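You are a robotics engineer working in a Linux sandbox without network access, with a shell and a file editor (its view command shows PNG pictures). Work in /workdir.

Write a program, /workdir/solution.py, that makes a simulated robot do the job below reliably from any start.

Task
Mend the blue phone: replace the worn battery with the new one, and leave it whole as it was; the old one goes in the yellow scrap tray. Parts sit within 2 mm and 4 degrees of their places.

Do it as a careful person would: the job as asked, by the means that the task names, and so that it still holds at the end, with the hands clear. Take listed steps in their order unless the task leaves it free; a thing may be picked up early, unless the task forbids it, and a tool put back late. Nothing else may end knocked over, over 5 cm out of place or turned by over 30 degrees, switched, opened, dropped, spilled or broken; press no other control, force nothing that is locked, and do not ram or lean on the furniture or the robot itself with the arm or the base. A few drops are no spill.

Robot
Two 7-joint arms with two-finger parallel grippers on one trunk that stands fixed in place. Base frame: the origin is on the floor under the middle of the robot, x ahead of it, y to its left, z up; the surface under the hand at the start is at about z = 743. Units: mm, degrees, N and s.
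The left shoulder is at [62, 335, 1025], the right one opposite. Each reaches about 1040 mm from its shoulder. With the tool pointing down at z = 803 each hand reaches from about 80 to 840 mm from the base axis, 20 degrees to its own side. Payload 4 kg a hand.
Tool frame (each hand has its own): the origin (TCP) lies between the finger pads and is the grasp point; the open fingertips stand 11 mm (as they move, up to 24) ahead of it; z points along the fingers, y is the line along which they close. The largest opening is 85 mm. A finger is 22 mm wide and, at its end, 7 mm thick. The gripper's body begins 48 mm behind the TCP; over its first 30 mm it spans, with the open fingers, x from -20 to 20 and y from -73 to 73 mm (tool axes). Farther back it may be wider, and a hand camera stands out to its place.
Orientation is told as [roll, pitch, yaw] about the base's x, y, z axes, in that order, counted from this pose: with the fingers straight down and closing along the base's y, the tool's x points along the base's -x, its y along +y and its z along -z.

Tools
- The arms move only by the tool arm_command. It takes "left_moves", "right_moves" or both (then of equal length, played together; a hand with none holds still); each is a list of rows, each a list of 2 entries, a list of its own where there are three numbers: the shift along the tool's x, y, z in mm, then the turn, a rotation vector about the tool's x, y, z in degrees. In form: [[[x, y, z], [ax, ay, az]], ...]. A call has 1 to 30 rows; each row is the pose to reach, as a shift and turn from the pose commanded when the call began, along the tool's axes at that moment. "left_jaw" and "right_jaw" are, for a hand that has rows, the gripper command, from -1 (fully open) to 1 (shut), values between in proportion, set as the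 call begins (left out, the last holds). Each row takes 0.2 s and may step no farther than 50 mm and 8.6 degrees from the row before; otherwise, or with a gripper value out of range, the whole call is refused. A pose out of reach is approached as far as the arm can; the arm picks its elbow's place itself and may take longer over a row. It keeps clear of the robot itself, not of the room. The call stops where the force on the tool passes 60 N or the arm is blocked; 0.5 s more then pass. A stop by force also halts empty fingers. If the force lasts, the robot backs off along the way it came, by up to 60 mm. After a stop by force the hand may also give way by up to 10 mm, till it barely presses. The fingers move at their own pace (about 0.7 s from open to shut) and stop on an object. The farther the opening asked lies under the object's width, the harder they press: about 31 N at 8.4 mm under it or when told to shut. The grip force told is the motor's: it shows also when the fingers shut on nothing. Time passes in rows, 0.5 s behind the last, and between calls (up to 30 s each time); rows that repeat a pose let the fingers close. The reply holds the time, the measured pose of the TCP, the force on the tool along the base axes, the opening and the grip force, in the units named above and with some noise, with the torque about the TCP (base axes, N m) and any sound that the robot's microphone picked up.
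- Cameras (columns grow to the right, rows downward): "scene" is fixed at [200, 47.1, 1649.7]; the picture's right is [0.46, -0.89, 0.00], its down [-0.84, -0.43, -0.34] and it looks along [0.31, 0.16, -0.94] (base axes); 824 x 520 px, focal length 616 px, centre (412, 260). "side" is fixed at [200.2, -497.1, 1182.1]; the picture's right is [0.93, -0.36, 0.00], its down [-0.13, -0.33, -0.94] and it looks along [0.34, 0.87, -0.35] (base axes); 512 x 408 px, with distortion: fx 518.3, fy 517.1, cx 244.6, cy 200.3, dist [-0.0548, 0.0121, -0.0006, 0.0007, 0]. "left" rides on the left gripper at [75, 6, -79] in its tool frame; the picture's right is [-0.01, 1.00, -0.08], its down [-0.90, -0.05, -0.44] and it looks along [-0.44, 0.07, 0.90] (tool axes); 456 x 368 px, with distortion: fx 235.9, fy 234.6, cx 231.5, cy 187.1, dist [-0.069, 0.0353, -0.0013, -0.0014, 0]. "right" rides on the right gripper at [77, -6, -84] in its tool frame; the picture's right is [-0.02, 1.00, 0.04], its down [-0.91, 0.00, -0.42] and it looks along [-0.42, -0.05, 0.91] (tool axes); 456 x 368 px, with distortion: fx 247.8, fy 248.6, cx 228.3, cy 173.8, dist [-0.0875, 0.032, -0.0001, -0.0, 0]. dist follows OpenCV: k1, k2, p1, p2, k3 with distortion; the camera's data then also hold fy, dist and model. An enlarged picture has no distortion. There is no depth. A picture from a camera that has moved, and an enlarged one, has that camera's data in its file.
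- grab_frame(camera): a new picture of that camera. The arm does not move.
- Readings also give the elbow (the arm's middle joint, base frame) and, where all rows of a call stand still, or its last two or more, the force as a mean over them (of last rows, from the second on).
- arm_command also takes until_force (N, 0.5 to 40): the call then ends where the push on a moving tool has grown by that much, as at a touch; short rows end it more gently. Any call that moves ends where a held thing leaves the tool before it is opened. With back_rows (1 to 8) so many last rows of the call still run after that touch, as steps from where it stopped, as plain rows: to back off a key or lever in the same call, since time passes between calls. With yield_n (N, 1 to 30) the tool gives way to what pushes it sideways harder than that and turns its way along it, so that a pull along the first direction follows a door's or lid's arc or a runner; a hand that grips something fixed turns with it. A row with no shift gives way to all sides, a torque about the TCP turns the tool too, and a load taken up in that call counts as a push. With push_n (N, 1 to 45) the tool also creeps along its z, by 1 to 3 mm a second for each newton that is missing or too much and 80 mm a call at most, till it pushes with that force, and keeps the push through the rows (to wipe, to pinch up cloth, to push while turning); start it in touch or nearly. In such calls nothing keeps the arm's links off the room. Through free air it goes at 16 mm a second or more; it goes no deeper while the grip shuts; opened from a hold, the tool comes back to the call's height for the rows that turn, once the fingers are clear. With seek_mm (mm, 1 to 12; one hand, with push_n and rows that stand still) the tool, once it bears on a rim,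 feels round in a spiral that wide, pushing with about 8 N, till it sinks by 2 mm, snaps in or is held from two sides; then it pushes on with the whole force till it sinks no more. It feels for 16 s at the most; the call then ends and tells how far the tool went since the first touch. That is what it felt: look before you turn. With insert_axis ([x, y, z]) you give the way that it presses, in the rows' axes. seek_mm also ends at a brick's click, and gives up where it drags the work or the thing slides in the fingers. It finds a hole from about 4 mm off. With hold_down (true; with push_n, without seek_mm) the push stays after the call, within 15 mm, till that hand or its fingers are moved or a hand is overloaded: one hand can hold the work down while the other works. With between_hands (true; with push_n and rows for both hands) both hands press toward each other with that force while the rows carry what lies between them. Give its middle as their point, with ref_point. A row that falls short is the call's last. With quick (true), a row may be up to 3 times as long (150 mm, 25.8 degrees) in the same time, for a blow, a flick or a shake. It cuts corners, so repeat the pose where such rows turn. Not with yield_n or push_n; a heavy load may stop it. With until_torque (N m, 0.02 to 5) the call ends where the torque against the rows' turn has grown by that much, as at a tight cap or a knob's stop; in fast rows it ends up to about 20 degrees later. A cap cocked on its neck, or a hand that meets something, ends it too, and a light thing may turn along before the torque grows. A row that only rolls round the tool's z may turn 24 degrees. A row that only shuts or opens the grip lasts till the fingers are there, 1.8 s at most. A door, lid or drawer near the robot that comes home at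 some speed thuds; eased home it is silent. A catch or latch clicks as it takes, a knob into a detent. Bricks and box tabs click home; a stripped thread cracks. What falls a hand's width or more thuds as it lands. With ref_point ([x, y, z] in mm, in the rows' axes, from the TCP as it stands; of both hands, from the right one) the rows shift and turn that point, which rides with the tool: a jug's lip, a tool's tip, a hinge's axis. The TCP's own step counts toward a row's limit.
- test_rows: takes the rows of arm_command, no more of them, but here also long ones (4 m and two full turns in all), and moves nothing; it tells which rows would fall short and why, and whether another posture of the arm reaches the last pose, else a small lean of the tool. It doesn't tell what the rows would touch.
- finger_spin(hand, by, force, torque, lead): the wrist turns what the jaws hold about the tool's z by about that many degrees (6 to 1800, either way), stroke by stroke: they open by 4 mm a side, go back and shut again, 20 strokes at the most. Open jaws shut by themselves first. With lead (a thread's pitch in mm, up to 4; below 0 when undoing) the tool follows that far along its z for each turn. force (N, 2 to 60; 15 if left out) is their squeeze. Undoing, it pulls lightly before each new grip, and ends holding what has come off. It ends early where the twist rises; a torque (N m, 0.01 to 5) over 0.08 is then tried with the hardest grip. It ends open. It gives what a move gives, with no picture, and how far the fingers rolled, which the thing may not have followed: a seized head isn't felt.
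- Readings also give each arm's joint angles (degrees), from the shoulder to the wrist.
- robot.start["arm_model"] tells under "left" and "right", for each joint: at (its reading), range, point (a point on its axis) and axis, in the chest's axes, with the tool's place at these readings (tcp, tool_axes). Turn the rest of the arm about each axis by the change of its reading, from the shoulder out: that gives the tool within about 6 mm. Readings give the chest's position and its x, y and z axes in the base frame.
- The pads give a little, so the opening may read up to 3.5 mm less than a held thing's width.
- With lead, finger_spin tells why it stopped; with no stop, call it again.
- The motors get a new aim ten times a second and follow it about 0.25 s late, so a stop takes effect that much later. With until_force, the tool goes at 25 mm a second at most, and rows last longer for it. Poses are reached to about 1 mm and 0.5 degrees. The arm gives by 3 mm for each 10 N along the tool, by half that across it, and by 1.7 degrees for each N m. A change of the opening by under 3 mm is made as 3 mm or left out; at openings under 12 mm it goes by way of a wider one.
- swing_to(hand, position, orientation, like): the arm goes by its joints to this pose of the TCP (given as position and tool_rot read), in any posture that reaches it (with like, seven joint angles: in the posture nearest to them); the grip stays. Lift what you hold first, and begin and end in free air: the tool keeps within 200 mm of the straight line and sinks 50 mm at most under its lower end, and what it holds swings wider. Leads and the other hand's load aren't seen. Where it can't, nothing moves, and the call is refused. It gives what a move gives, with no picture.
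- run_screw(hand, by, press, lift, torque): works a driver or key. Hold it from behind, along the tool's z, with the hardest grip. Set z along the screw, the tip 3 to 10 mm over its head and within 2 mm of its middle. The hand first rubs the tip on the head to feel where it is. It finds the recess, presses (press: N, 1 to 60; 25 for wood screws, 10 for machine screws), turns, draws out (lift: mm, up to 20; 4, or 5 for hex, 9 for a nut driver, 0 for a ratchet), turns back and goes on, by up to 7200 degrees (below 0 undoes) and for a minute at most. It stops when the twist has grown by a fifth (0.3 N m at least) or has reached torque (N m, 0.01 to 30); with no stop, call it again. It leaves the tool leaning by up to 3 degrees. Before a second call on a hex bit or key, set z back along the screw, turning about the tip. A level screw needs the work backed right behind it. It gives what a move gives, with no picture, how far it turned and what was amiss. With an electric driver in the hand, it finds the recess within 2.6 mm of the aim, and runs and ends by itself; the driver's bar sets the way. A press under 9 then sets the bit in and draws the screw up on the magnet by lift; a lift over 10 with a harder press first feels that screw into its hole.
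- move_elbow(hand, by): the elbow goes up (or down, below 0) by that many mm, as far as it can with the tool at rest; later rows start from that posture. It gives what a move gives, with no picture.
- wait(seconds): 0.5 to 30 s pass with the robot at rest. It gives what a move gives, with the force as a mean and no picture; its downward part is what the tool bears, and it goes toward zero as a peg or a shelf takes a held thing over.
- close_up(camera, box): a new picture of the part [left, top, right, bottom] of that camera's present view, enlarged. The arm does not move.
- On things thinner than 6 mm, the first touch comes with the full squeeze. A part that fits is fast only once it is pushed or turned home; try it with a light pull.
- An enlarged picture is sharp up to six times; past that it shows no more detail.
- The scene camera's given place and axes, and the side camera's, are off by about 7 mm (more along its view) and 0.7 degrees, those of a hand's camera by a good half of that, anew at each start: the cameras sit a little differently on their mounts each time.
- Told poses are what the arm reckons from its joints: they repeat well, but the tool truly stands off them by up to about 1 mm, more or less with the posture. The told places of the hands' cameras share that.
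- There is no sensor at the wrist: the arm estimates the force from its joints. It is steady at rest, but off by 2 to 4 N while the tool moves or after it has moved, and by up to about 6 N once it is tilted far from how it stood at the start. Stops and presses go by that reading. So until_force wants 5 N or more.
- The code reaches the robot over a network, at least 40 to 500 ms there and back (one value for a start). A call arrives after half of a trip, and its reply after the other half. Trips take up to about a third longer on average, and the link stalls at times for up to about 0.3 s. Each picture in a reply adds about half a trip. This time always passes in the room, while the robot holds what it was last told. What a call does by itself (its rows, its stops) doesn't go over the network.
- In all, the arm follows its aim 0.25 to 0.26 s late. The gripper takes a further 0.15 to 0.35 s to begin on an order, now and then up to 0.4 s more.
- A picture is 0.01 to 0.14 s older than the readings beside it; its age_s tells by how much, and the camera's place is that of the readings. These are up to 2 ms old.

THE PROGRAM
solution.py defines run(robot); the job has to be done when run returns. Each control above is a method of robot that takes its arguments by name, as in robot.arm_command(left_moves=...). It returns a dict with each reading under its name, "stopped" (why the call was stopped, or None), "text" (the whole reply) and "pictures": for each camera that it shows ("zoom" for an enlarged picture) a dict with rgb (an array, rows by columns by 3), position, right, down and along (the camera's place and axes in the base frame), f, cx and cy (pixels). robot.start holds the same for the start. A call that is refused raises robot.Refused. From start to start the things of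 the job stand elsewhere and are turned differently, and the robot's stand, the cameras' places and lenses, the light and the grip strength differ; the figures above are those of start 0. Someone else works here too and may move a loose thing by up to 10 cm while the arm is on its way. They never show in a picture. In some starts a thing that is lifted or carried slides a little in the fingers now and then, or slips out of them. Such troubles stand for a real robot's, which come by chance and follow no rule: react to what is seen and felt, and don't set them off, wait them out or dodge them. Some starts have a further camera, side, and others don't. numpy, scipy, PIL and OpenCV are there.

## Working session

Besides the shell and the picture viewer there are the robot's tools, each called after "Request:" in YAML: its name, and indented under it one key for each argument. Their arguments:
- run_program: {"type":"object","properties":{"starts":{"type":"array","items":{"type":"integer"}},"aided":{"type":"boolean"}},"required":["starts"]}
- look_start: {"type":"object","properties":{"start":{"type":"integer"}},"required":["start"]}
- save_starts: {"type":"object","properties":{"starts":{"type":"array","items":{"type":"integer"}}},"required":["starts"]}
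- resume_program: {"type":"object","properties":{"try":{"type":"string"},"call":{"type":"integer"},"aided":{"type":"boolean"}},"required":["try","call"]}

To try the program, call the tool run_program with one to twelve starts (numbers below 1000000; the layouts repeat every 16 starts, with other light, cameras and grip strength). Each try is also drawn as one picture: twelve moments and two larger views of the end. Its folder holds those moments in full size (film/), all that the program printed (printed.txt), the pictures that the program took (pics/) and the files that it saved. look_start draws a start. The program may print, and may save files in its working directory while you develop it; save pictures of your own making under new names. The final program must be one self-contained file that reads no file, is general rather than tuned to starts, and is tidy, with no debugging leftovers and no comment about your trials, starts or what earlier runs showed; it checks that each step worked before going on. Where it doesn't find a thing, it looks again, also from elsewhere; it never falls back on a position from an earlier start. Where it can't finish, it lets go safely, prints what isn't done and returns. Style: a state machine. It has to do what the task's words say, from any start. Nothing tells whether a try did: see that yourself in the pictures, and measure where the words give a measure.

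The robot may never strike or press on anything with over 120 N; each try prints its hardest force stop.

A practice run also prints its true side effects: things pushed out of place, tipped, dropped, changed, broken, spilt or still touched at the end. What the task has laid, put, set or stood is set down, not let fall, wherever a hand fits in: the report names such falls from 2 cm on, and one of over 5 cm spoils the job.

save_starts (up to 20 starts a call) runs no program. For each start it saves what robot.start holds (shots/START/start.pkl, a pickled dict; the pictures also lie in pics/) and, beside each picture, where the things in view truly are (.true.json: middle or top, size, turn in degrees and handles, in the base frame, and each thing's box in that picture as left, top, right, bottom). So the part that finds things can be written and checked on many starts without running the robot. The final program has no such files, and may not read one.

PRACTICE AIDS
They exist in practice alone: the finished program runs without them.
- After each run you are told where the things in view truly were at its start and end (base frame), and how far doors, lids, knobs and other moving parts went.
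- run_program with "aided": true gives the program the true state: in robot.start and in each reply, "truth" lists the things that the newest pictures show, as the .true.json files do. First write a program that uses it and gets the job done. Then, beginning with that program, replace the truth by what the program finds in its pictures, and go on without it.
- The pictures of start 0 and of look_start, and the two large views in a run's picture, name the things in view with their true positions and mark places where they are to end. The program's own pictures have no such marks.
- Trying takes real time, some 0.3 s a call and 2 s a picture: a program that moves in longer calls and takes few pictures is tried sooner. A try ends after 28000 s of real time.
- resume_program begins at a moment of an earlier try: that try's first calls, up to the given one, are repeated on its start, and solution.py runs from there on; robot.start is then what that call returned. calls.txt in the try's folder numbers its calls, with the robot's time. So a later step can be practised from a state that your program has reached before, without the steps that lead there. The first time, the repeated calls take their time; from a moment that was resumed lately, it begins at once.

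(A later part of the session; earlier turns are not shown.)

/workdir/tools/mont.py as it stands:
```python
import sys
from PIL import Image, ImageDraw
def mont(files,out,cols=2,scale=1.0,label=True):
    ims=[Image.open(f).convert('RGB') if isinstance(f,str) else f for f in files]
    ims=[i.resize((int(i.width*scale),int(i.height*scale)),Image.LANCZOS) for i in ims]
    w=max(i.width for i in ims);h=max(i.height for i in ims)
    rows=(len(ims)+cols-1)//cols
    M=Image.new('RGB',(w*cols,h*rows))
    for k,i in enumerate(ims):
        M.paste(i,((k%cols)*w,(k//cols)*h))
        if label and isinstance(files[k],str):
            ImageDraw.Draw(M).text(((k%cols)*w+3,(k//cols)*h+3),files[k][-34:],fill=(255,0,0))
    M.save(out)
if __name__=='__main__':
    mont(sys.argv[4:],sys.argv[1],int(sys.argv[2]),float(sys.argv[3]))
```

View /workdir/v/a.png

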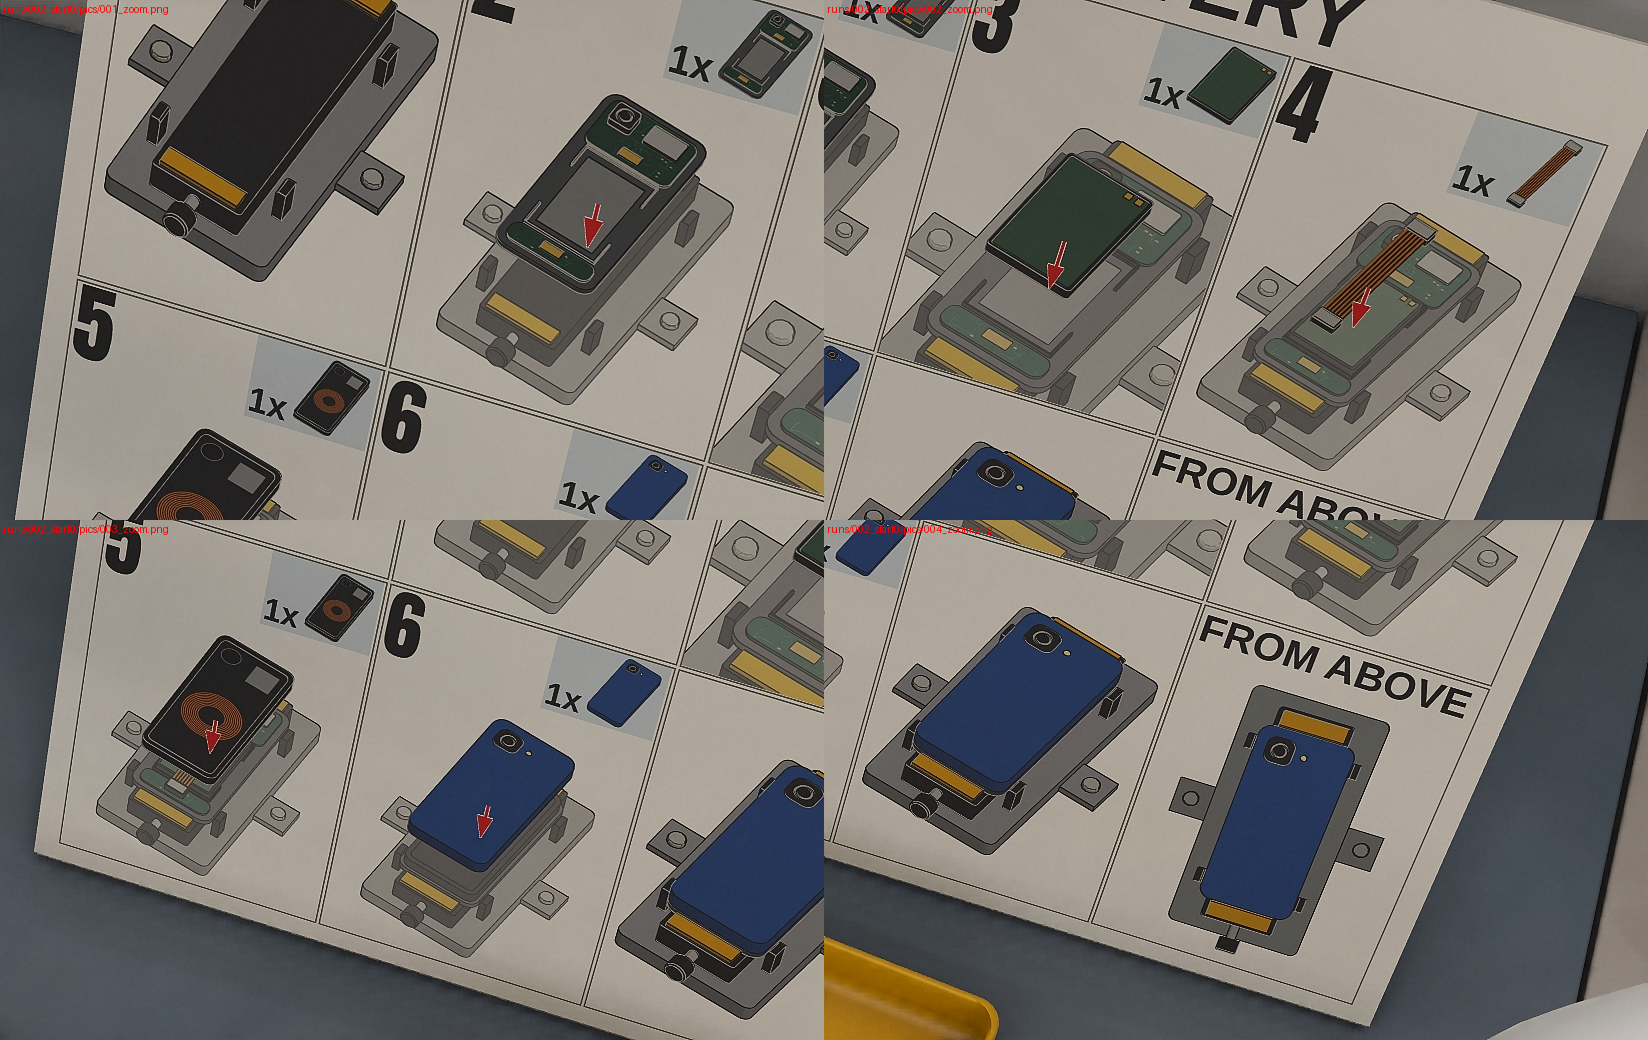

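View /workdir/v/b.png

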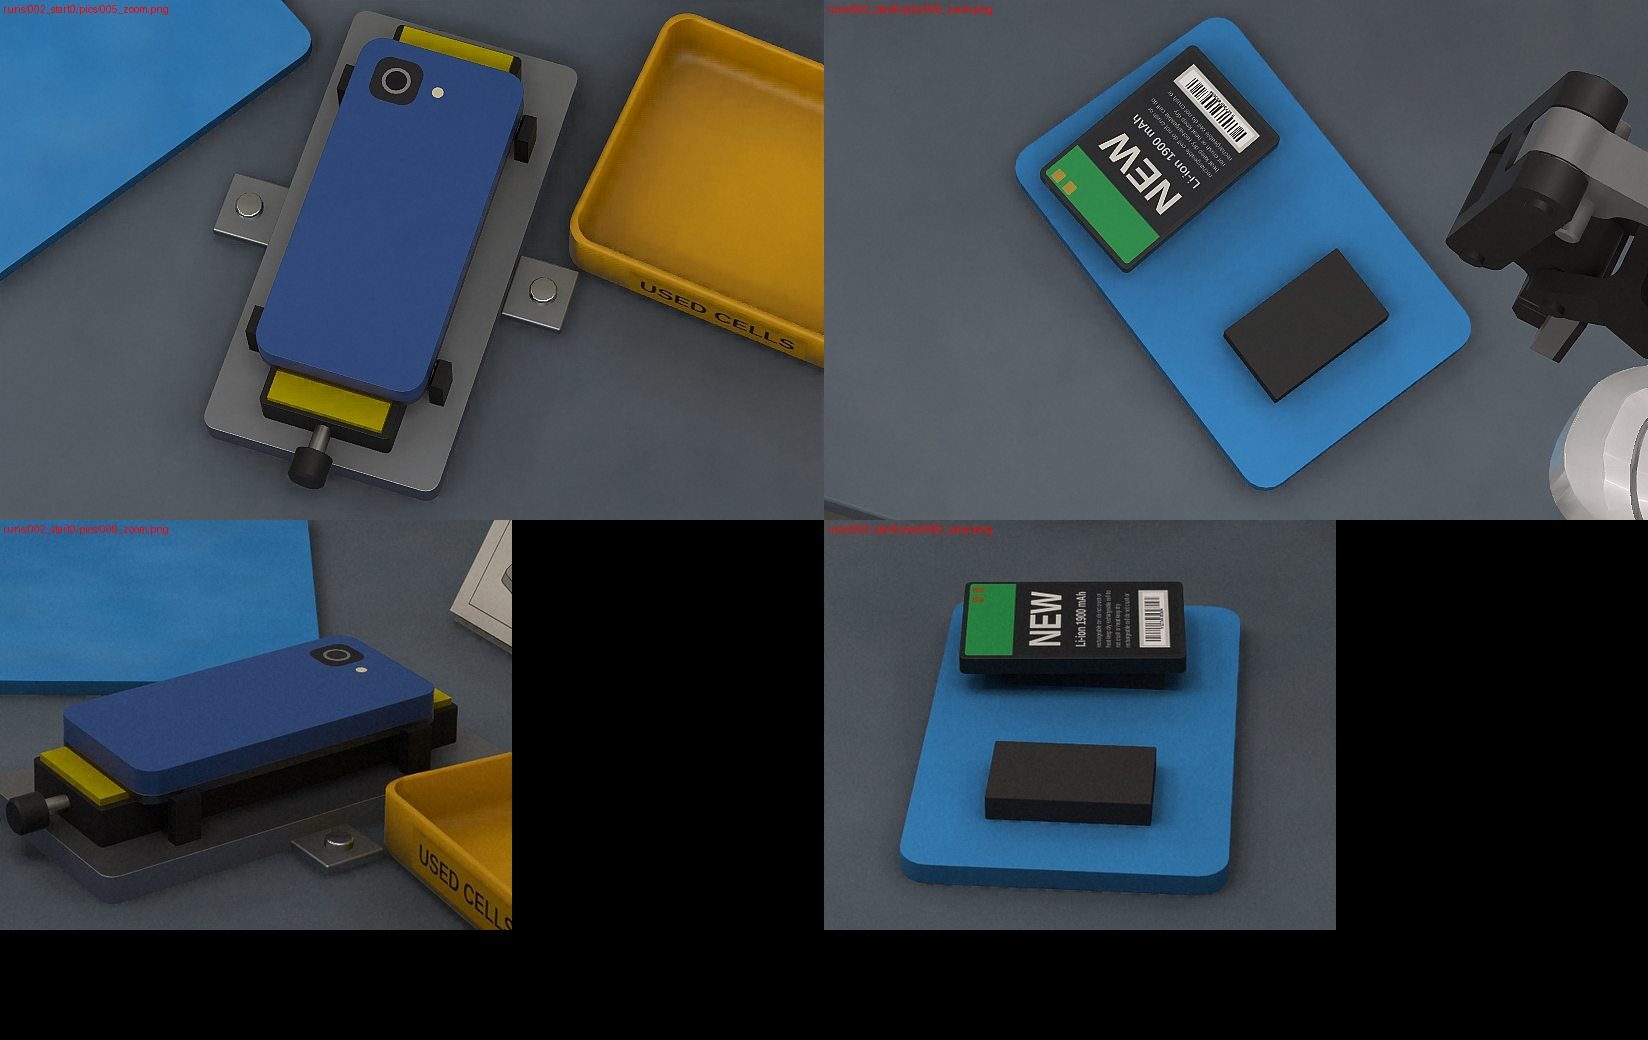

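```bash
cd /workdir; python3 - <<'EOF'
import pickle, json, sys
sys.path.insert(0,'tools')
from mont import mont
from PIL import Image
ims=[]
for s in range(16):
    d=pickle.load(open(f'shots/{s}/start.pkl','rb'))
    ims.append(Image.fromarray(d['pictures']['scene']['rgb']))
    print(s, d['left_position'],d['right_position'],d['left_tool_rot'],d['right_tool_rot'],{k:v['rgb'].shape[:2] for k,v in d['pictures'].items()}, d['pictures']['scene']['position'], d['chest position'])
    T={}
    for c in d['pictures']:
        j=json.load(open(f'shots/{s}/pics/000_{c}.true.json'))
        for t in (j if isinstance(j,list) else j['things']): T[t['name']]=t
    for n,t in T.items():
        print('    ',n,{k:v for k,v in t.items() if k not in('name','box')})
mont(ims[:6],'v/a.png',2);mont(ims[6:12],'v/b.png',2);mont(ims[12:],'v/c.png',2)
EOF
```

```text
0 [448.1, 438.6, 1040.1] [375.0, -29.7, 1036.4] [-0.1, -0.1, -0.1] [0.0, 0.0, -0.1] {'scene': (520, 824), 'right': (368, 456), 'left': (368, 456), 'side': (408, 512)} [ 200.    47.1 1649.7] [-0.1, -0.2, 1025.0]
     new battery {'centre': [437.0, 132.0, 758.0], 'size': [40.0, 63.0, 5.0], 'yaw': 69.0, 'tilt': 0, 'foot_top_z': [756.0, 761.0]}
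     phone chassis {'centre': [539.0, 270.0, 772.0], 'size': [59.0, 125.0, 9.0], 'yaw': -80.0, 'tilt': 0, 'foot_top_z': [767.0, 777.0]}
     blue back cover {'centre': [539.0, 270.0, 775.0], 'size': [59.0, 125.0, 9.0], 'yaw': -80.0, 'tilt': 0, 'foot_top_z': [771.0, 780.0]}
     scrap {'top': [616.0, 161.0, 747.0], 'size': [113.0, 93.0], 'yaw': -86.0}
     blue parts board {'centre': [556.0, 450.0, 746.0], 'size': [185.0, 167.0, 6.0], 'yaw': -113.0, 'tilt': 0, 'foot_top_z': [743.0, 749.0]}
     small battery board {'centre': [427.0, 98.0, 750.0], 'size': [127.0, 83.0, 13.0], 'yaw': -116.0, 'tilt': 0, 'foot_top_z': [743.0, 756.0]}
     blue cleaning caddy {'centre': [546.0, -221.0, 765.0], 'size': [200.0, 266.0, 43.0], 'yaw': -76.0, 'tilt': 0, 'foot_top_z': [743.0, 786.0]}
     white keymat {'centre': [452.0, 712.0, 759.0], 'size': [45.0, 47.0, 7.0], 'yaw': -56.0, 'tilt': 0, 'foot_top_z': [755.0, 762.0]}
     yellow scrap tray {'centre': [616.0, 161.0, 756.0], 'size': [119.0, 99.0, 25.0], 'yaw': -86.0, 'tilt': 0, 'foot_top_z': [743.0, 769.0]}
     clear screen lens {'centre': [506.0, 748.0, 757.0], 'size': [41.0, 47.0, 3.0], 'yaw': -56.0, 'tilt': 0, 'foot_top_z': [755.0, 759.0]}
     silver arrow pad {'centre': [407.0, 771.0, 759.0], 'size': [15.0, 11.0, 7.0], 'yaw': -56.0, 'tilt': 0, 'foot_top_z': [755.0, 763.0]}
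1 [461.8, 286.2, 1030.4] [446.1, -111.7, 1054.8] [0.0, 0.0, 0.0] [0.0, 0.0, 0.0] {'scene': (520, 824), 'right': (368, 456), 'left': (368, 456), 'side': (408, 512)} [  79.1  -75.1 2000.8] [0.1, -0.1, 1024.7]
     new battery {'centre': [435.0, 90.0, 762.0], 'size': [39.0, 60.0, 5.0], 'yaw': -83.0, 'tilt': 0, 'foot_top_z': [759.0, 764.0]}
     phone chassis {'centre': [595.0, 164.0, 774.0], 'size': [57.0, 119.0, 9.0], 'yaw': -88.0, 'tilt': 0, 'foot_top_z': [770.0, 779.0]}
     blue back cover {'centre': [595.0, 164.0, 778.0], 'size': [57.0, 119.0, 9.0], 'yaw': -88.0, 'tilt': 0, 'foot_top_z': [773.0, 782.0]}
     scrap {'top': [637.0, 5.0, 750.0], 'size': [112.0, 93.0], 'yaw': -98.0}
     blue parts board {'centre': [562.0, 360.0, 750.0], 'size': [194.0, 168.0, 6.0], 'yaw': -89.0, 'tilt': 0, 'foot_top_z': [747.0, 753.0]}
     small battery board {'centre': [426.0, 56.0, 753.0], 'size': [139.0, 87.0, 13.0], 'yaw': -99.0, 'tilt': 0, 'foot_top_z': [747.0, 759.0]}
     yellow scrap tray {'centre': [637.0, 5.0, 759.0], 'size': [118.0, 99.0, 24.0], 'yaw': -98.0, 'tilt': 0, 'foot_top_z': [747.0, 771.0]}
     blue cleaning caddy {'centre': [553.0, -323.0, 767.0], 'size': [210.0, 279.0, 40.0], 'yaw': -88.0, 'tilt': 0, 'foot_top_z': [747.0, 787.0]}
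     white keymat {'centre': [501.0, 590.0, 763.0], 'size': [39.0, 41.0, 6.0], 'yaw': -73.0, 'tilt': 0, 'foot_top_z': [759.0, 766.0]}
     leaflet {'centre': [830.0, 180.0, 884.0], 'size': [434.0, 199.0, 274.0], 'yaw': -92.0, 'tilt': 0, 'foot_top_z': [747.0, 1021.0]}
     clear screen lens {'centre': [565.0, 609.0, 761.0], 'size': [39.0, 45.0, 3.0], 'yaw': -73.0, 'tilt': 0, 'foot_top_z': [759.0, 763.0]}
2 [495.9, 221.8, 1055.3] [449.6, -96.2, 1079.0] [0.0, 0.0, 0.0] [0.0, 0.0, 0.0] {'scene': (520, 824), 'right': (368, 456), 'left': (368, 456), 'side': (408, 512)} [ 320.9  -14.6 1681.2] [-0.1, 0.1, 1024.7]
     new battery {'centre': [465.0, -47.0, 752.0], 'size': [40.0, 63.0, 5.0], 'yaw': 111.0, 'tilt': 0, 'foot_top_z': [749.0, 755.0]}
     phone chassis {'centre': [570.0, 108.0, 765.0], 'size': [59.0, 125.0, 9.0], 'yaw': -90.0, 'tilt': 0, 'foot_top_z': [760.0, 770.0]}
     blue back cover {'centre': [570.0, 108.0, 768.0], 'size': [59.0, 125.0, 9.0], 'yaw': -90.0, 'tilt': 0, 'foot_top_z': [764.0, 773.0]}
     scrap {'top': [621.0, -27.0, 740.0], 'size': [118.0, 88.0], 'yaw': -78.0}
     small battery board {'centre': [471.0, -84.0, 743.0], 'size': [137.0, 84.0, 14.0], 'yaw': -77.0, 'tilt': 0, 'foot_top_z': [736.0, 750.0]}
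     blue parts board {'centre': [545.0, 346.0, 739.0], 'size': [193.0, 171.0, 6.0], 'yaw': -56.0, 'tilt': 0, 'foot_top_z': [736.0, 742.0]}
     yellow scrap tray {'centre': [621.0, -27.0, 748.0], 'size': [124.0, 93.0, 25.0], 'yaw': -78.0, 'tilt': 0, 'foot_top_z': [736.0, 761.0]}
     leaflet {'centre': [806.0, 185.0, 871.0], 'size': [427.0, 196.0, 270.0], 'yaw': -92.0, 'tilt': 0, 'foot_top_z': [736.0, 1006.0]}
     blue cleaning caddy {'centre': [471.0, -368.0, 755.0], 'size': [206.0, 258.0, 38.0], 'yaw': -90.0, 'tilt': 0, 'foot_top_z': [736.0, 774.0]}
3 [488.8, 238.4, 1031.0] [508.2, -196.1, 1019.7] [0.0, -0.1, 0.0] [0.0, -0.2, 0.0] {'scene': (520, 824), 'right': (368, 456), 'left': (368, 456), 'side': (408, 512)} [ 370.4   26.  1665.9] [-0.2, 0.1, 1024.8]
     new battery {'centre': [540.0, -77.0, 751.0], 'size': [43.0, 67.0, 5.0], 'yaw': 110.0, 'tilt': 0, 'foot_top_z': [749.0, 754.0]}
     phone chassis {'centre': [657.0, 61.0, 766.0], 'size': [64.0, 134.0, 10.0], 'yaw': -82.0, 'tilt': 0, 'foot_top_z': [761.0, 771.0]}
     blue back cover {'centre': [657.0, 61.0, 769.0], 'size': [64.0, 134.0, 10.0], 'yaw': -82.0, 'tilt': 0, 'foot_top_z': [765.0, 774.0]}
     scrap {'top': [730.0, -50.0, 738.0], 'size': [114.0, 88.0], 'yaw': -66.0}
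     small battery board {'centre': [543.0, -107.0, 742.0], 'size': [126.0, 93.0, 14.0], 'yaw': -80.0, 'tilt': 0, 'foot_top_z': [735.0, 749.0]}
     blue parts board {'centre': [608.0, 288.0, 738.0], 'size': [193.0, 160.0, 6.0], 'yaw': -70.0, 'tilt': 0, 'foot_top_z': [735.0, 740.0]}
     yellow scrap tray {'centre': [730.0, -50.0, 747.0], 'size': [119.0, 93.0, 25.0], 'yaw': -66.0, 'tilt': 0, 'foot_top_z': [735.0, 759.0]}
     white keymat {'centre': [536.0, 502.0, 750.0], 'size': [42.0, 44.0, 7.0], 'yaw': -86.0, 'tilt': 0, 'foot_top_z': [747.0, 754.0]}
     blue cleaning caddy {'centre': [641.0, -429.0, 754.0], 'size': [199.0, 264.0, 38.0], 'yaw': -82.0, 'tilt': 0, 'foot_top_z': [735.0, 773.0]}
     clear screen lens {'centre': [603.0, 507.0, 749.0], 'size': [43.0, 49.0, 3.0], 'yaw': -86.0, 'tilt': 0, 'foot_top_z': [747.0, 750.0]}
     small display {'centre': [669.0, 511.0, 749.0], 'size': [41.0, 47.0, 3.0], 'yaw': -86.0, 'tilt': 0, 'foot_top_z': [747.0, 750.0]}
     silver arrow pad {'centre': [527.0, 578.0, 751.0], 'size': [13.0, 10.0, 8.0], 'yaw': -86.0, 'tilt': 0, 'foot_top_z': [747.0, 755.0]}
     leaflet {'centre': [874.0, 146.0, 858.0], 'size': [392.0, 180.0, 248.0], 'yaw': -78.0, 'tilt': 0, 'foot_top_z': [735.0, 982.0]}
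4 [438.2, 139.2, 1077.4] [456.5, -295.7, 1076.9] [0.0, 0.0, 0.0] [0.0, -0.1, -0.1] {'scene': (520, 824), 'right': (368, 456), 'left': (368, 456), 'side': (408, 512)} [ 215.4 -146.5 1668.8] [-0.2, 0.0, 1024.8]
     new battery {'centre': [575.0, -181.0, 746.0], 'size': [39.0, 60.0, 5.0], 'yaw': 87.0, 'tilt': 0, 'foot_top_z': [744.0, 749.0]}
     phone chassis {'centre': [573.0, 4.0, 759.0], 'size': [57.0, 120.0, 9.0], 'yaw': -96.0, 'tilt': 0, 'foot_top_z': [755.0, 764.0]}
     blue back cover {'centre': [573.0, 4.0, 763.0], 'size': [57.0, 120.0, 9.0], 'yaw': -96.0, 'tilt': 0, 'foot_top_z': [758.0, 767.0]}
     scrap {'top': [441.0, -118.0, 735.0], 'size': [111.0, 89.0], 'yaw': 94.0}
     blue parts board {'centre': [582.0, 226.0, 735.0], 'size': [171.0, 149.0, 6.0], 'yaw': -64.0, 'tilt': 0, 'foot_top_z': [732.0, 738.0]}
     yellow scrap tray {'centre': [441.0, -118.0, 744.0], 'size': [117.0, 95.0, 25.0], 'yaw': 94.0, 'tilt': 0, 'foot_top_z': [732.0, 757.0]}
     blue cleaning caddy {'centre': [479.0, -482.0, 750.0], 'size': [185.0, 272.0, 37.0], 'yaw': -81.0, 'tilt': 0, 'foot_top_z': [732.0, 769.0]}
     small battery board {'centre': [582.0, -150.0, 738.0], 'size': [120.0, 85.0, 12.0], 'yaw': 67.0, 'tilt': 0, 'foot_top_z': [732.0, 744.0]}
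5 [533.7, 329.1, 994.3] [520.6, -153.1, 1021.0] [0.0, -0.1, 0.0] [0.0, 0.0, 0.1] {'scene': (520, 824), 'right': (368, 456), 'left': (368, 456), 'side': (408, 512)} [ 262.1  -18.4 1639.9] [-0.0, 0.2, 1024.9]
     new battery {'centre': [617.0, 18.0, 749.0], 'size': [41.0, 63.0, 5.0], 'yaw': -94.0, 'tilt': 0, 'foot_top_z': [747.0, 752.0]}
     phone chassis {'centre': [558.0, 120.0, 762.0], 'size': [60.0, 126.0, 9.0], 'yaw': -91.0, 'tilt': 0, 'foot_top_z': [758.0, 767.0]}
     blue back cover {'centre': [558.0, 120.0, 766.0], 'size': [60.0, 126.0, 9.0], 'yaw': -91.0, 'tilt': 0, 'foot_top_z': [761.0, 770.0]}
     scrap {'top': [463.0, -33.0, 737.0], 'size': [110.0, 92.0], 'yaw': -82.0}
     blue parts board {'centre': [488.0, 311.0, 736.0], 'size': [194.0, 166.0, 6.0], 'yaw': -112.0, 'tilt': 0, 'foot_top_z': [733.0, 739.0]}
     yellow scrap tray {'centre': [463.0, -33.0, 745.0], 'size': [116.0, 98.0, 24.0], 'yaw': -82.0, 'tilt': 0, 'foot_top_z': [733.0, 757.0]}
     small display {'centre': [541.0, 546.0, 748.0], 'size': [40.0, 46.0, 4.0], 'yaw': -121.0, 'tilt': 0, 'foot_top_z': [746.0, 749.0]}
     small battery board {'centre': [612.0, -12.0, 740.0], 'size': [140.0, 89.0, 13.0], 'yaw': -103.0, 'tilt': 0, 'foot_top_z': [733.0, 747.0]}
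     blue cleaning caddy {'centre': [516.0, -371.0, 752.0], 'size': [191.0, 259.0, 37.0], 'yaw': -78.0, 'tilt': 0, 'foot_top_z': [733.0, 771.0]}
     clear screen lens {'centre': [487.0, 579.0, 748.0], 'size': [45.0, 52.0, 4.0], 'yaw': -121.0, 'tilt': 0, 'foot_top_z': [746.0, 749.0]}
     white keymat {'centre': [432.0, 612.0, 749.0], 'size': [43.0, 45.0, 7.0], 'yaw': -121.0, 'tilt': 0, 'foot_top_z': [746.0, 753.0]}
     red front cover {'centre': [551.0, 631.0, 744.0], 'size': [58.0, 131.0, 9.0], 'yaw': -121.0, 'tilt': 0, 'foot_top_z': [739.0, 748.0]}
     leaflet {'centre': [815.0, 104.0, 860.0], 'size': [402.0, 184.0, 254.0], 'yaw': -96.0, 'tilt': 0, 'foot_top_z': [733.0, 987.0]}
     wide parts board {'centre': [526.0, 644.0, 739.0], 'size': [218.0, 196.0, 12.0], 'yaw': -121.0, 'tilt': 0, 'foot_top_z': [733.0, 746.0]}
     silver arrow pad {'centre': [469.0, 680.0, 749.0], 'size': [15.0, 11.0, 8.0], 'yaw': -121.0, 'tilt': 0, 'foot_top_z': [746.0, 753.0]}
     green main board {'centre': [589.0, 694.0, 747.0], 'size': [49.0, 118.0, 3.0], 'yaw': -121.0, 'tilt': 0, 'foot_top_z': [746.0, 749.0]}
6 [487.2, 430.0, 987.1] [375.8, 19.5, 1097.1] [0.0, 0.0, 0.0] [0.0, 0.0, 0.0] {'scene': (520, 824), 'right': (368, 456), 'left': (368, 456), 'side': (408, 512)} [ 282.6   91.3 1682.7] [0.1, 0.2, 1024.7]
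     new battery {'centre': [478.0, 132.0, 759.0], 'size': [37.0, 57.0, 5.0], 'yaw': -119.0, 'tilt': 0, 'foot_top_z': [757.0, 762.0]}
     phone chassis {'centre': [579.0, 258.0, 771.0], 'size': [55.0, 115.0, 9.0], 'yaw': -79.0, 'tilt': 0, 'foot_top_z': [767.0, 776.0]}
     blue back cover {'centre': [579.0, 258.0, 775.0], 'size': [55.0, 115.0, 8.0], 'yaw': -79.0, 'tilt': 0, 'foot_top_z': [770.0, 779.0]}
     scrap {'top': [652.0, 98.0, 749.0], 'size': [114.0, 92.0], 'yaw': -93.0}
     blue parts board {'centre': [567.0, 463.0, 748.0], 'size': [183.0, 156.0, 6.0], 'yaw': -125.0, 'tilt': 0, 'foot_top_z': [745.0, 751.0]}
     small display {'centre': [532.0, 682.0, 759.0], 'size': [39.0, 45.0, 3.0], 'yaw': -100.0, 'tilt': 0, 'foot_top_z': [758.0, 761.0]}
     clear screen lens {'centre': [466.0, 693.0, 759.0], 'size': [43.0, 49.0, 3.0], 'yaw': -100.0, 'tilt': 0, 'foot_top_z': [758.0, 761.0]}
     white keymat {'centre': [399.0, 705.0, 761.0], 'size': [44.0, 46.0, 7.0], 'yaw': -100.0, 'tilt': 0, 'foot_top_z': [757.0, 764.0]}
     small battery board {'centre': [466.0, 97.0, 751.0], 'size': [139.0, 91.0, 12.0], 'yaw': -106.0, 'tilt': 0, 'foot_top_z': [745.0, 757.0]}
     red front cover {'centre': [508.0, 763.0, 755.0], 'size': [55.0, 124.0, 9.0], 'yaw': -100.0, 'tilt': 0, 'foot_top_z': [751.0, 759.0]}
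     wide parts board {'centre': [478.0, 766.0, 751.0], 'size': [213.0, 209.0, 13.0], 'yaw': -100.0, 'tilt': 0, 'foot_top_z': [745.0, 758.0]}
     silver arrow pad {'centre': [408.0, 780.0, 761.0], 'size': [14.0, 11.0, 8.0], 'yaw': -100.0, 'tilt': 0, 'foot_top_z': [758.0, 765.0]}
     leaflet {'centre': [833.0, 223.0, 880.0], 'size': [428.0, 196.0, 270.0], 'yaw': -81.0, 'tilt': 0, 'foot_top_z': [745.0, 1015.0]}
     yellow scrap tray {'centre': [652.0, 98.0, 757.0], 'size': [120.0, 98.0, 25.0], 'yaw': -93.0, 'tilt': 0, 'foot_top_z': [745.0, 770.0]}
7 [523.9, 344.9, 1003.6] [505.1, -200.6, 1033.9] [0.0, 0.0, -0.1] [0.1, 0.0, 0.0] {'scene': (520, 824), 'right': (368, 456), 'left': (368, 456), 'side': (408, 512)} [ 358.9  175.  1709. ] [0.1, 0.1, 1024.8]
     new battery {'centre': [512.0, -20.0, 762.0], 'size': [39.0, 60.0, 5.0], 'yaw': 124.0, 'tilt': 0, 'foot_top_z': [760.0, 765.0]}
     phone chassis {'centre': [654.0, 99.0, 775.0], 'size': [57.0, 120.0, 9.0], 'yaw': -86.0, 'tilt': 0, 'foot_top_z': [771.0, 780.0]}
     blue back cover {'centre': [654.0, 99.0, 779.0], 'size': [57.0, 120.0, 9.0], 'yaw': -86.0, 'tilt': 0, 'foot_top_z': [774.0, 783.0]}
     scrap {'top': [700.0, -29.0, 751.0], 'size': [119.0, 94.0], 'yaw': -66.0}
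     blue parts board {'centre': [642.0, 326.0, 751.0], 'size': [176.0, 150.0, 6.0], 'yaw': -26.0, 'tilt': 0, 'foot_top_z': [747.0, 754.0]}
     white keymat {'centre': [556.0, 551.0, 763.0], 'size': [41.0, 43.0, 6.0], 'yaw': -78.0, 'tilt': 0, 'foot_top_z': [760.0, 767.0]}
     small battery board {'centre': [522.0, -49.0, 754.0], 'size': [128.0, 83.0, 13.0], 'yaw': -65.0, 'tilt': 0, 'foot_top_z': [747.0, 760.0]}
     clear screen lens {'centre': [619.0, 564.0, 762.0], 'size': [40.0, 45.0, 3.0], 'yaw': -78.0, 'tilt': 0, 'foot_top_z': [760.0, 763.0]}
     blue cleaning caddy {'centre': [622.0, -391.0, 768.0], 'size': [202.0, 257.0, 40.0], 'yaw': -83.0, 'tilt': 0, 'foot_top_z': [747.0, 788.0]}
     small display {'centre': [683.0, 577.0, 762.0], 'size': [37.0, 43.0, 3.0], 'yaw': -78.0, 'tilt': 0, 'foot_top_z': [760.0, 764.0]}
     silver arrow pad {'centre': [536.0, 628.0, 764.0], 'size': [13.0, 10.0, 7.0], 'yaw': -78.0, 'tilt': 0, 'foot_top_z': [760.0, 767.0]}
     yellow scrap tray {'centre': [700.0, -29.0, 760.0], 'size': [125.0, 100.0, 26.0], 'yaw': -66.0, 'tilt': 0, 'foot_top_z': [747.0, 773.0]}
     wide parts board {'centre': [604.0, 640.0, 754.0], 'size': [223.0, 201.0, 13.0], 'yaw': -78.0, 'tilt': 0, 'foot_top_z': [747.0, 760.0]}
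     red front cover {'centre': [631.0, 647.0, 757.0], 'size': [51.0, 115.0, 8.0], 'yaw': -78.0, 'tilt': 0, 'foot_top_z': [753.0, 761.0]}
     leaflet {'centre': [901.0, 163.0, 888.0], 'size': [444.0, 204.0, 281.0], 'yaw': -89.0, 'tilt': 0, 'foot_top_z': [747.0, 1028.0]}
8 [547.3, 307.0, 982.9] [434.7, -150.0, 1078.1] [0.0, -0.1, 0.0] [0.0, 0.0, -0.1] {'scene': (520, 824), 'right': (368, 456), 'left': (368, 456), 'side': (408, 512)} [ 527.4 -233.5 1652.9] [-0.1, 0.0, 1024.8]
     new battery {'centre': [786.0, -45.0, 750.0], 'size': [41.0, 64.0, 5.0], 'yaw': -120.0, 'tilt': 0, 'foot_top_z': [747.0, 752.0]}
     phone chassis {'centre': [697.0, 68.0, 763.0], 'size': [61.0, 128.0, 10.0], 'yaw': -78.0, 'tilt': 0, 'foot_top_z': [759.0, 768.0]}
     blue back cover {'centre': [697.0, 68.0, 767.0], 'size': [61.0, 128.0, 9.0], 'yaw': -78.0, 'tilt': 0, 'foot_top_z': [762.0, 772.0]}
     scrap {'top': [601.0, -116.0, 738.0], 'size': [119.0, 93.0], 'yaw': -46.0}
     blue parts board {'centre': [619.0, 241.0, 737.0], 'size': [182.0, 150.0, 6.0], 'yaw': 60.0, 'tilt': 180, 'foot_top_z': [734.0, 740.0]}
     white keymat {'centre': [635.0, 494.0, 750.0], 'size': [40.0, 42.0, 7.0], 'yaw': -32.0, 'tilt': 0, 'foot_top_z': [746.0, 753.0]}
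     silver arrow pad {'centre': [567.0, 532.0, 750.0], 'size': [14.0, 11.0, 7.0], 'yaw': -32.0, 'tilt': 0, 'foot_top_z': [746.0, 753.0]}
     clear screen lens {'centre': [669.0, 547.0, 748.0], 'size': [39.0, 44.0, 3.0], 'yaw': -32.0, 'tilt': 0, 'foot_top_z': [746.0, 749.0]}
     yellow scrap tray {'centre': [601.0, -116.0, 747.0], 'size': [125.0, 99.0, 26.0], 'yaw': -46.0, 'tilt': 0, 'foot_top_z': [734.0, 760.0]}
     wide parts board {'centre': [604.0, 588.0, 740.0], 'size': [220.0, 194.0, 12.0], 'yaw': -32.0, 'tilt': 0, 'foot_top_z': [734.0, 746.0]}
     red front cover {'centre': [617.0, 612.0, 743.0], 'size': [50.0, 113.0, 8.0], 'yaw': -32.0, 'tilt': 0, 'foot_top_z': [739.0, 747.0]}
     small display {'centre': [702.0, 601.0, 748.0], 'size': [36.0, 42.0, 4.0], 'yaw': -32.0, 'tilt': 0, 'foot_top_z': [746.0, 750.0]}
     green main board {'centre': [554.0, 651.0, 748.0], 'size': [49.0, 117.0, 3.0], 'yaw': -32.0, 'tilt': 0, 'foot_top_z': [746.0, 749.0]}
     leaflet {'centre': [927.0, 149.0, 862.0], 'size': [405.0, 186.0, 256.0], 'yaw': -69.0, 'tilt': 0, 'foot_top_z': [734.0, 990.0]}
9 [513.3, 360.1, 1030.5] [374.1, -38.7, 1035.3] [-0.1, 0.0, 0.1] [0.0, 0.0, 0.0] {'scene': (520, 824), 'right': (368, 456), 'left': (368, 456), 'side': (408, 512)} [ 410.3   74.3 1680.6] [-0.1, 0.1, 1024.7]
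     new battery {'centre': [606.0, 5.0, 748.0], 'size': [40.0, 62.0, 5.0], 'yaw': 129.0, 'tilt': 0, 'foot_top_z': [746.0, 751.0]}
     phone chassis {'centre': [694.0, 198.0, 761.0], 'size': [59.0, 123.0, 9.0], 'yaw': -80.0, 'tilt': 0, 'foot_top_z': [756.0, 766.0]}
     blue back cover {'centre': [694.0, 198.0, 764.0], 'size': [59.0, 123.0, 9.0], 'yaw': -80.0, 'tilt': 0, 'foot_top_z': [760.0, 769.0]}
     scrap {'top': [768.0, 38.0, 736.0], 'size': [110.0, 92.0], 'yaw': -65.0}
     blue parts board {'centre': [603.0, 376.0, 735.0], 'size': [177.0, 159.0, 6.0], 'yaw': -119.0, 'tilt': 0, 'foot_top_z': [732.0, 739.0]}
     small battery board {'centre': [622.0, -19.0, 739.0], 'size': [129.0, 80.0, 13.0], 'yaw': -51.0, 'tilt': 0, 'foot_top_z': [732.0, 746.0]}
     small display {'centre': [592.0, 669.0, 747.0], 'size': [36.0, 41.0, 4.0], 'yaw': -101.0, 'tilt': 0, 'foot_top_z': [745.0, 748.0]}
     clear screen lens {'centre': [529.0, 681.0, 746.0], 'size': [41.0, 47.0, 3.0], 'yaw': -101.0, 'tilt': 0, 'foot_top_z': [745.0, 748.0]}
     white keymat {'centre': [466.0, 694.0, 748.0], 'size': [40.0, 42.0, 6.0], 'yaw': -101.0, 'tilt': 0, 'foot_top_z': [745.0, 751.0]}
10 [508.3, 192.1, 1039.5] [438.5, -138.7, 1046.0] [0.0, 0.0, 0.0] [0.0, 0.0, 0.0] {'scene': (520, 824), 'right': (368, 456), 'left': (368, 456), 'side': (408, 512)} [ 449.5  112.5 1688.6] [-0.1, 0.2, 1024.9]
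     new battery {'centre': [519.0, 7.0, 749.0], 'size': [41.0, 64.0, 5.0], 'yaw': 69.0, 'tilt': 0, 'foot_top_z': [746.0, 751.0]}
     phone chassis {'centre': [689.0, 27.0, 763.0], 'size': [60.0, 127.0, 10.0], 'yaw': -95.0, 'tilt': 0, 'foot_top_z': [758.0, 768.0]}
     blue back cover {'centre': [689.0, 27.0, 767.0], 'size': [60.0, 127.0, 9.0], 'yaw': -95.0, 'tilt': 0, 'foot_top_z': [762.0, 771.0]}
     scrap {'top': [709.0, -118.0, 737.0], 'size': [114.0, 87.0], 'yaw': -84.0}
     small battery board {'centre': [517.0, -26.0, 740.0], 'size': [123.0, 80.0, 13.0], 'yaw': -90.0, 'tilt': 0, 'foot_top_z': [734.0, 746.0]}
     blue parts board {'centre': [672.0, 253.0, 737.0], 'size': [188.0, 160.0, 6.0], 'yaw': -96.0, 'tilt': 0, 'foot_top_z': [734.0, 740.0]}
     yellow scrap tray {'centre': [709.0, -118.0, 746.0], 'size': [120.0, 93.0, 24.0], 'yaw': -84.0, 'tilt': 0, 'foot_top_z': [734.0, 758.0]}
     small display {'centre': [658.0, 450.0, 748.0], 'size': [41.0, 47.0, 3.0], 'yaw': -149.0, 'tilt': 0, 'foot_top_z': [747.0, 750.0]}
     clear screen lens {'centre': [625.0, 505.0, 748.0], 'size': [43.0, 49.0, 4.0], 'yaw': -149.0, 'tilt': 0, 'foot_top_z': [747.0, 750.0]}
11 [455.9, 59.7, 987.8] [455.4, -431.0, 1052.8] [0.0, 0.0, 0.0] [0.0, -0.1, -0.1] {'scene': (520, 824), 'right': (368, 456), 'left': (368, 456), 'side': (408, 512)} [ 411.  -265.1 1708.8] [-0.1, 0.2, 1024.8]
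     new battery {'centre': [723.0, -322.0, 753.0], 'size': [41.0, 64.0, 5.0], 'yaw': 81.0, 'tilt': 0, 'foot_top_z': [750.0, 755.0]}
     phone chassis {'centre': [713.0, -130.0, 766.0], 'size': [61.0, 129.0, 10.0], 'yaw': -98.0, 'tilt': 0, 'foot_top_z': [762.0, 771.0]}
     blue back cover {'centre': [713.0, -130.0, 770.0], 'size': [61.0, 129.0, 9.0], 'yaw': -98.0, 'tilt': 0, 'foot_top_z': [765.0, 775.0]}
     scrap {'top': [587.0, -270.0, 740.0], 'size': [110.0, 89.0], 'yaw': 71.0}
     blue parts board {'centre': [724.0, 87.0, 740.0], 'size': [172.0, 163.0, 6.0], 'yaw': -66.0, 'tilt': 0, 'foot_top_z': [737.0, 742.0]}
     yellow scrap tray {'centre': [587.0, -270.0, 749.0], 'size': [116.0, 94.0, 25.0], 'yaw': 71.0, 'tilt': 0, 'foot_top_z': [737.0, 762.0]}
     blue cleaning caddy {'centre': [586.0, -602.0, 756.0], 'size': [202.0, 243.0, 39.0], 'yaw': -98.0, 'tilt': 0, 'foot_top_z': [737.0, 775.0]}
     small display {'centre': [716.0, 294.0, 751.0], 'size': [36.0, 42.0, 3.0], 'yaw': -147.0, 'tilt': 0, 'foot_top_z': [749.0, 753.0]}
     clear screen lens {'centre': [680.0, 350.0, 751.0], 'size': [44.0, 50.0, 4.0], 'yaw': -147.0, 'tilt': 0, 'foot_top_z': [749.0, 753.0]}
     small battery board {'centre': [730.0, -295.0, 743.0], 'size': [135.0, 84.0, 13.0], 'yaw': 75.0, 'tilt': 0, 'foot_top_z': [737.0, 750.0]}
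12 [536.8, 84.2, 1009.5] [517.1, -423.3, 1012.4] [0.0, 0.0, -0.1] [0.1, 0.0, 0.0] {'scene': (520, 824), 'right': (368, 456), 'left': (368, 456), 'side': (408, 512)} [ 207.   -91.2 1680.3] [-0.0, 0.1, 1024.8]
     new battery {'centre': [451.0, -148.0, 760.0], 'size': [42.0, 65.0, 5.0], 'yaw': -62.0, 'tilt': 0, 'foot_top_z': [757.0, 762.0]}
     phone chassis {'centre': [578.0, -65.0, 774.0], 'size': [62.0, 130.0, 10.0], 'yaw': -95.0, 'tilt': 0, 'foot_top_z': [769.0, 779.0]}
     blue back cover {'centre': [578.0, -65.0, 778.0], 'size': [62.0, 130.0, 9.0], 'yaw': -95.0, 'tilt': 0, 'foot_top_z': [773.0, 783.0]}
     scrap {'top': [604.0, -232.0, 748.0], 'size': [113.0, 88.0], 'yaw': -87.0}
     blue parts board {'centre': [589.0, 132.0, 747.0], 'size': [197.0, 161.0, 6.0], 'yaw': -140.0, 'tilt': 0, 'foot_top_z': [744.0, 750.0]}
     blue cleaning caddy {'centre': [476.0, -543.0, 764.0], 'size': [204.0, 256.0, 40.0], 'yaw': -95.0, 'tilt': 0, 'foot_top_z': [744.0, 784.0]}
     yellow scrap tray {'centre': [604.0, -232.0, 756.0], 'size': [119.0, 93.0, 24.0], 'yaw': -87.0, 'tilt': 0, 'foot_top_z': [744.0, 768.0]}
     small battery board {'centre': [465.0, -177.0, 751.0], 'size': [129.0, 88.0, 13.0], 'yaw': -59.0, 'tilt': 0, 'foot_top_z': [744.0, 757.0]}
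     white spray bottle {'centre': [615.0, -711.0, 797.0], 'size': [31.0, 31.0, 94.0], 'yaw': -95.0, 'tilt': 0, 'foot_top_z': [750.0, 843.0]}
     clear screen lens {'centre': [607.0, 378.0, 758.0], 'size': [39.0, 45.0, 3.0], 'yaw': -99.0, 'tilt': 0, 'foot_top_z': [756.0, 759.0]}
     white keymat {'centre': [541.0, 388.0, 760.0], 'size': [43.0, 45.0, 7.0], 'yaw': -99.0, 'tilt': 0, 'foot_top_z': [756.0, 764.0]}
     leaflet {'centre': [794.0, -679.0, 867.0], 'size': [389.0, 179.0, 246.0], 'yaw': -92.0, 'tilt': 0, 'foot_top_z': [744.0, 990.0]}
     small display {'centre': [672.0, 367.0, 758.0], 'size': [37.0, 43.0, 4.0], 'yaw': -99.0, 'tilt': 0, 'foot_top_z': [756.0, 760.0]}
     small wooden rack {'centre': [581.0, -773.0, 781.0], 'size': [179.0, 104.0, 74.0], 'yaw': -95.0, 'tilt': 0, 'foot_top_z': [744.0, 818.0]}
13 [496.0, 222.9, 1003.6] [489.4, -236.7, 1013.1] [-0.1, -0.1, 0.1] [0.0, -0.1, 0.0] {'scene': (520, 824), 'right': (368, 456), 'left': (368, 456), 'side': (408, 512)} [ 383.6  176.8 1665. ] [0.1, 0.1, 1024.8]
     new battery {'centre': [525.0, -65.0, 765.0], 'size': [41.0, 63.0, 5.0], 'yaw': 118.0, 'tilt': 0, 'foot_top_z': [763.0, 768.0]}
     phone chassis {'centre': [638.0, 53.0, 779.0], 'size': [60.0, 126.0, 9.0], 'yaw': -89.0, 'tilt': 0, 'foot_top_z': [774.0, 783.0]}
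     blue back cover {'centre': [638.0, 53.0, 782.0], 'size': [60.0, 126.0, 9.0], 'yaw': -89.0, 'tilt': 0, 'foot_top_z': [777.0, 787.0]}
     scrap {'top': [661.0, -100.0, 753.0], 'size': [115.0, 87.0], 'yaw': -88.0}
     blue parts board {'centre': [604.0, 258.0, 752.0], 'size': [173.0, 151.0, 6.0], 'yaw': -114.0, 'tilt': 0, 'foot_top_z': [749.0, 756.0]}
     small battery board {'centre': [536.0, -97.0, 756.0], 'size': [129.0, 83.0, 13.0], 'yaw': -79.0, 'tilt': 0, 'foot_top_z': [749.0, 763.0]}
     yellow scrap tray {'centre': [661.0, -100.0, 762.0], 'size': [121.0, 93.0, 25.0], 'yaw': -88.0, 'tilt': 0, 'foot_top_z': [749.0, 775.0]}
     blue cleaning caddy {'centre': [597.0, -460.0, 769.0], 'size': [185.0, 258.0, 40.0], 'yaw': -65.0, 'tilt': 0, 'foot_top_z': [749.0, 789.0]}
     white keymat {'centre': [609.0, 500.0, 765.0], 'size': [42.0, 44.0, 7.0], 'yaw': -37.0, 'tilt': 0, 'foot_top_z': [761.0, 768.0]}
     silver arrow pad {'centre': [546.0, 543.0, 765.0], 'size': [15.0, 12.0, 8.0], 'yaw': -37.0, 'tilt': 0, 'foot_top_z': [761.0, 769.0]}
     clear screen lens {'centre': [648.0, 550.0, 763.0], 'size': [41.0, 47.0, 3.0], 'yaw': -37.0, 'tilt': 0, 'foot_top_z': [761.0, 765.0]}
14 [430.7, 330.9, 1081.4] [375.6, 14.1, 1074.9] [0.0, 0.0, 0.0] [0.1, 0.0, 0.0] {'scene': (520, 824), 'right': (368, 456), 'left': (368, 456), 'side': (408, 512)} [ 462.3  306.2 1725.1] [-0.1, 0.0, 1024.8]
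     new battery {'centre': [547.0, 208.0, 762.0], 'size': [37.0, 58.0, 5.0], 'yaw': 93.0, 'tilt': 0, 'foot_top_z': [759.0, 764.0]}
     phone chassis {'centre': [698.0, 283.0, 774.0], 'size': [55.0, 115.0, 9.0], 'yaw': -78.0, 'tilt': 0, 'foot_top_z': [770.0, 778.0]}
     blue back cover {'centre': [698.0, 283.0, 777.0], 'size': [55.0, 115.0, 8.0], 'yaw': -78.0, 'tilt': 0, 'foot_top_z': [773.0, 781.0]}
     scrap {'top': [769.0, 155.0, 751.0], 'size': [118.0, 88.0], 'yaw': -95.0}
     small battery board {'centre': [558.0, 173.0, 753.0], 'size': [139.0, 88.0, 12.0], 'yaw': -68.0, 'tilt': 0, 'foot_top_z': [747.0, 759.0]}
     blue parts board {'centre': [626.0, 511.0, 750.0], 'size': [186.0, 166.0, 6.0], 'yaw': -112.0, 'tilt': 0, 'foot_top_z': [747.0, 753.0]}
15 [498.4, 427.4, 980.4] [375.9, -22.3, 1018.4] [0.0, 0.0, -0.1] [-0.1, 0.0, -0.1] {'scene': (520, 824), 'right': (368, 456), 'left': (368, 456), 'side': (408, 512)} [ 321.5  101.8 1678.4] [0.1, 0.0, 1024.7]
     new battery {'centre': [659.0, 88.0, 750.0], 'size': [39.0, 60.0, 5.0], 'yaw': -39.0, 'tilt': 0, 'foot_top_z': [748.0, 753.0]}
     phone chassis {'centre': [627.0, 175.0, 764.0], 'size': [58.0, 121.0, 9.0], 'yaw': -87.0, 'tilt': 0, 'foot_top_z': [759.0, 768.0]}
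     blue back cover {'centre': [627.0, 175.0, 767.0], 'size': [58.0, 121.0, 9.0], 'yaw': -87.0, 'tilt': 0, 'foot_top_z': [763.0, 771.0]}
     scrap {'top': [479.0, 131.0, 739.0], 'size': [116.0, 91.0], 'yaw': -94.0}
     blue parts board {'centre': [553.0, 335.0, 739.0], 'size': [188.0, 152.0, 6.0], 'yaw': -73.0, 'tilt': 0, 'foot_top_z': [736.0, 742.0]}
     white keymat {'centre': [578.0, 589.0, 751.0], 'size': [43.0, 45.0, 7.0], 'yaw': -75.0, 'tilt': 0, 'foot_top_z': [748.0, 755.0]}
     clear screen lens {'centre': [641.0, 606.0, 750.0], 'size': [45.0, 51.0, 4.0], 'yaw': -75.0, 'tilt': 0, 'foot_top_z': [748.0, 752.0]}
     yellow scrap tray {'centre': [479.0, 131.0, 748.0], 'size': [121.0, 97.0, 24.0], 'yaw': -94.0, 'tilt': 0, 'foot_top_z': [736.0, 760.0]}
     silver arrow pad {'centre': [554.0, 664.0, 751.0], 'size': [15.0, 12.0, 7.0], 'yaw': -75.0, 'tilt': 0, 'foot_top_z': [748.0, 755.0]}
     small display {'centre': [704.0, 623.0, 750.0], 'size': [36.0, 42.0, 4.0], 'yaw': -75.0, 'tilt': 0, 'foot_top_z': [748.0, 751.0]}
     wide parts board {'centre': [621.0, 681.0, 742.0], 'size': [222.0, 202.0, 12.0], 'yaw': -75.0, 'tilt': 0, 'foot_top_z': [736.0, 748.0]}
     red front cover {'centre': [648.0, 690.0, 746.0], 'size': [57.0, 130.0, 9.0], 'yaw': -75.0, 'tilt': 0, 'foot_top_z': [741.0, 750.0]}
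     small battery board {'centre': [669.0, 53.0, 742.0], 'size': [126.0, 82.0, 12.0], 'yaw': -69.0, 'tilt': 0, 'foot_top_z': [736.0, 748.0]}
     green main board {'centre': [628.0, 763.0, 750.0], 'size': [48.0, 114.0, 3.0], 'yaw': -75.0, 'tilt': 0, 'foot_top_z': [748.0, 751.0]}
```

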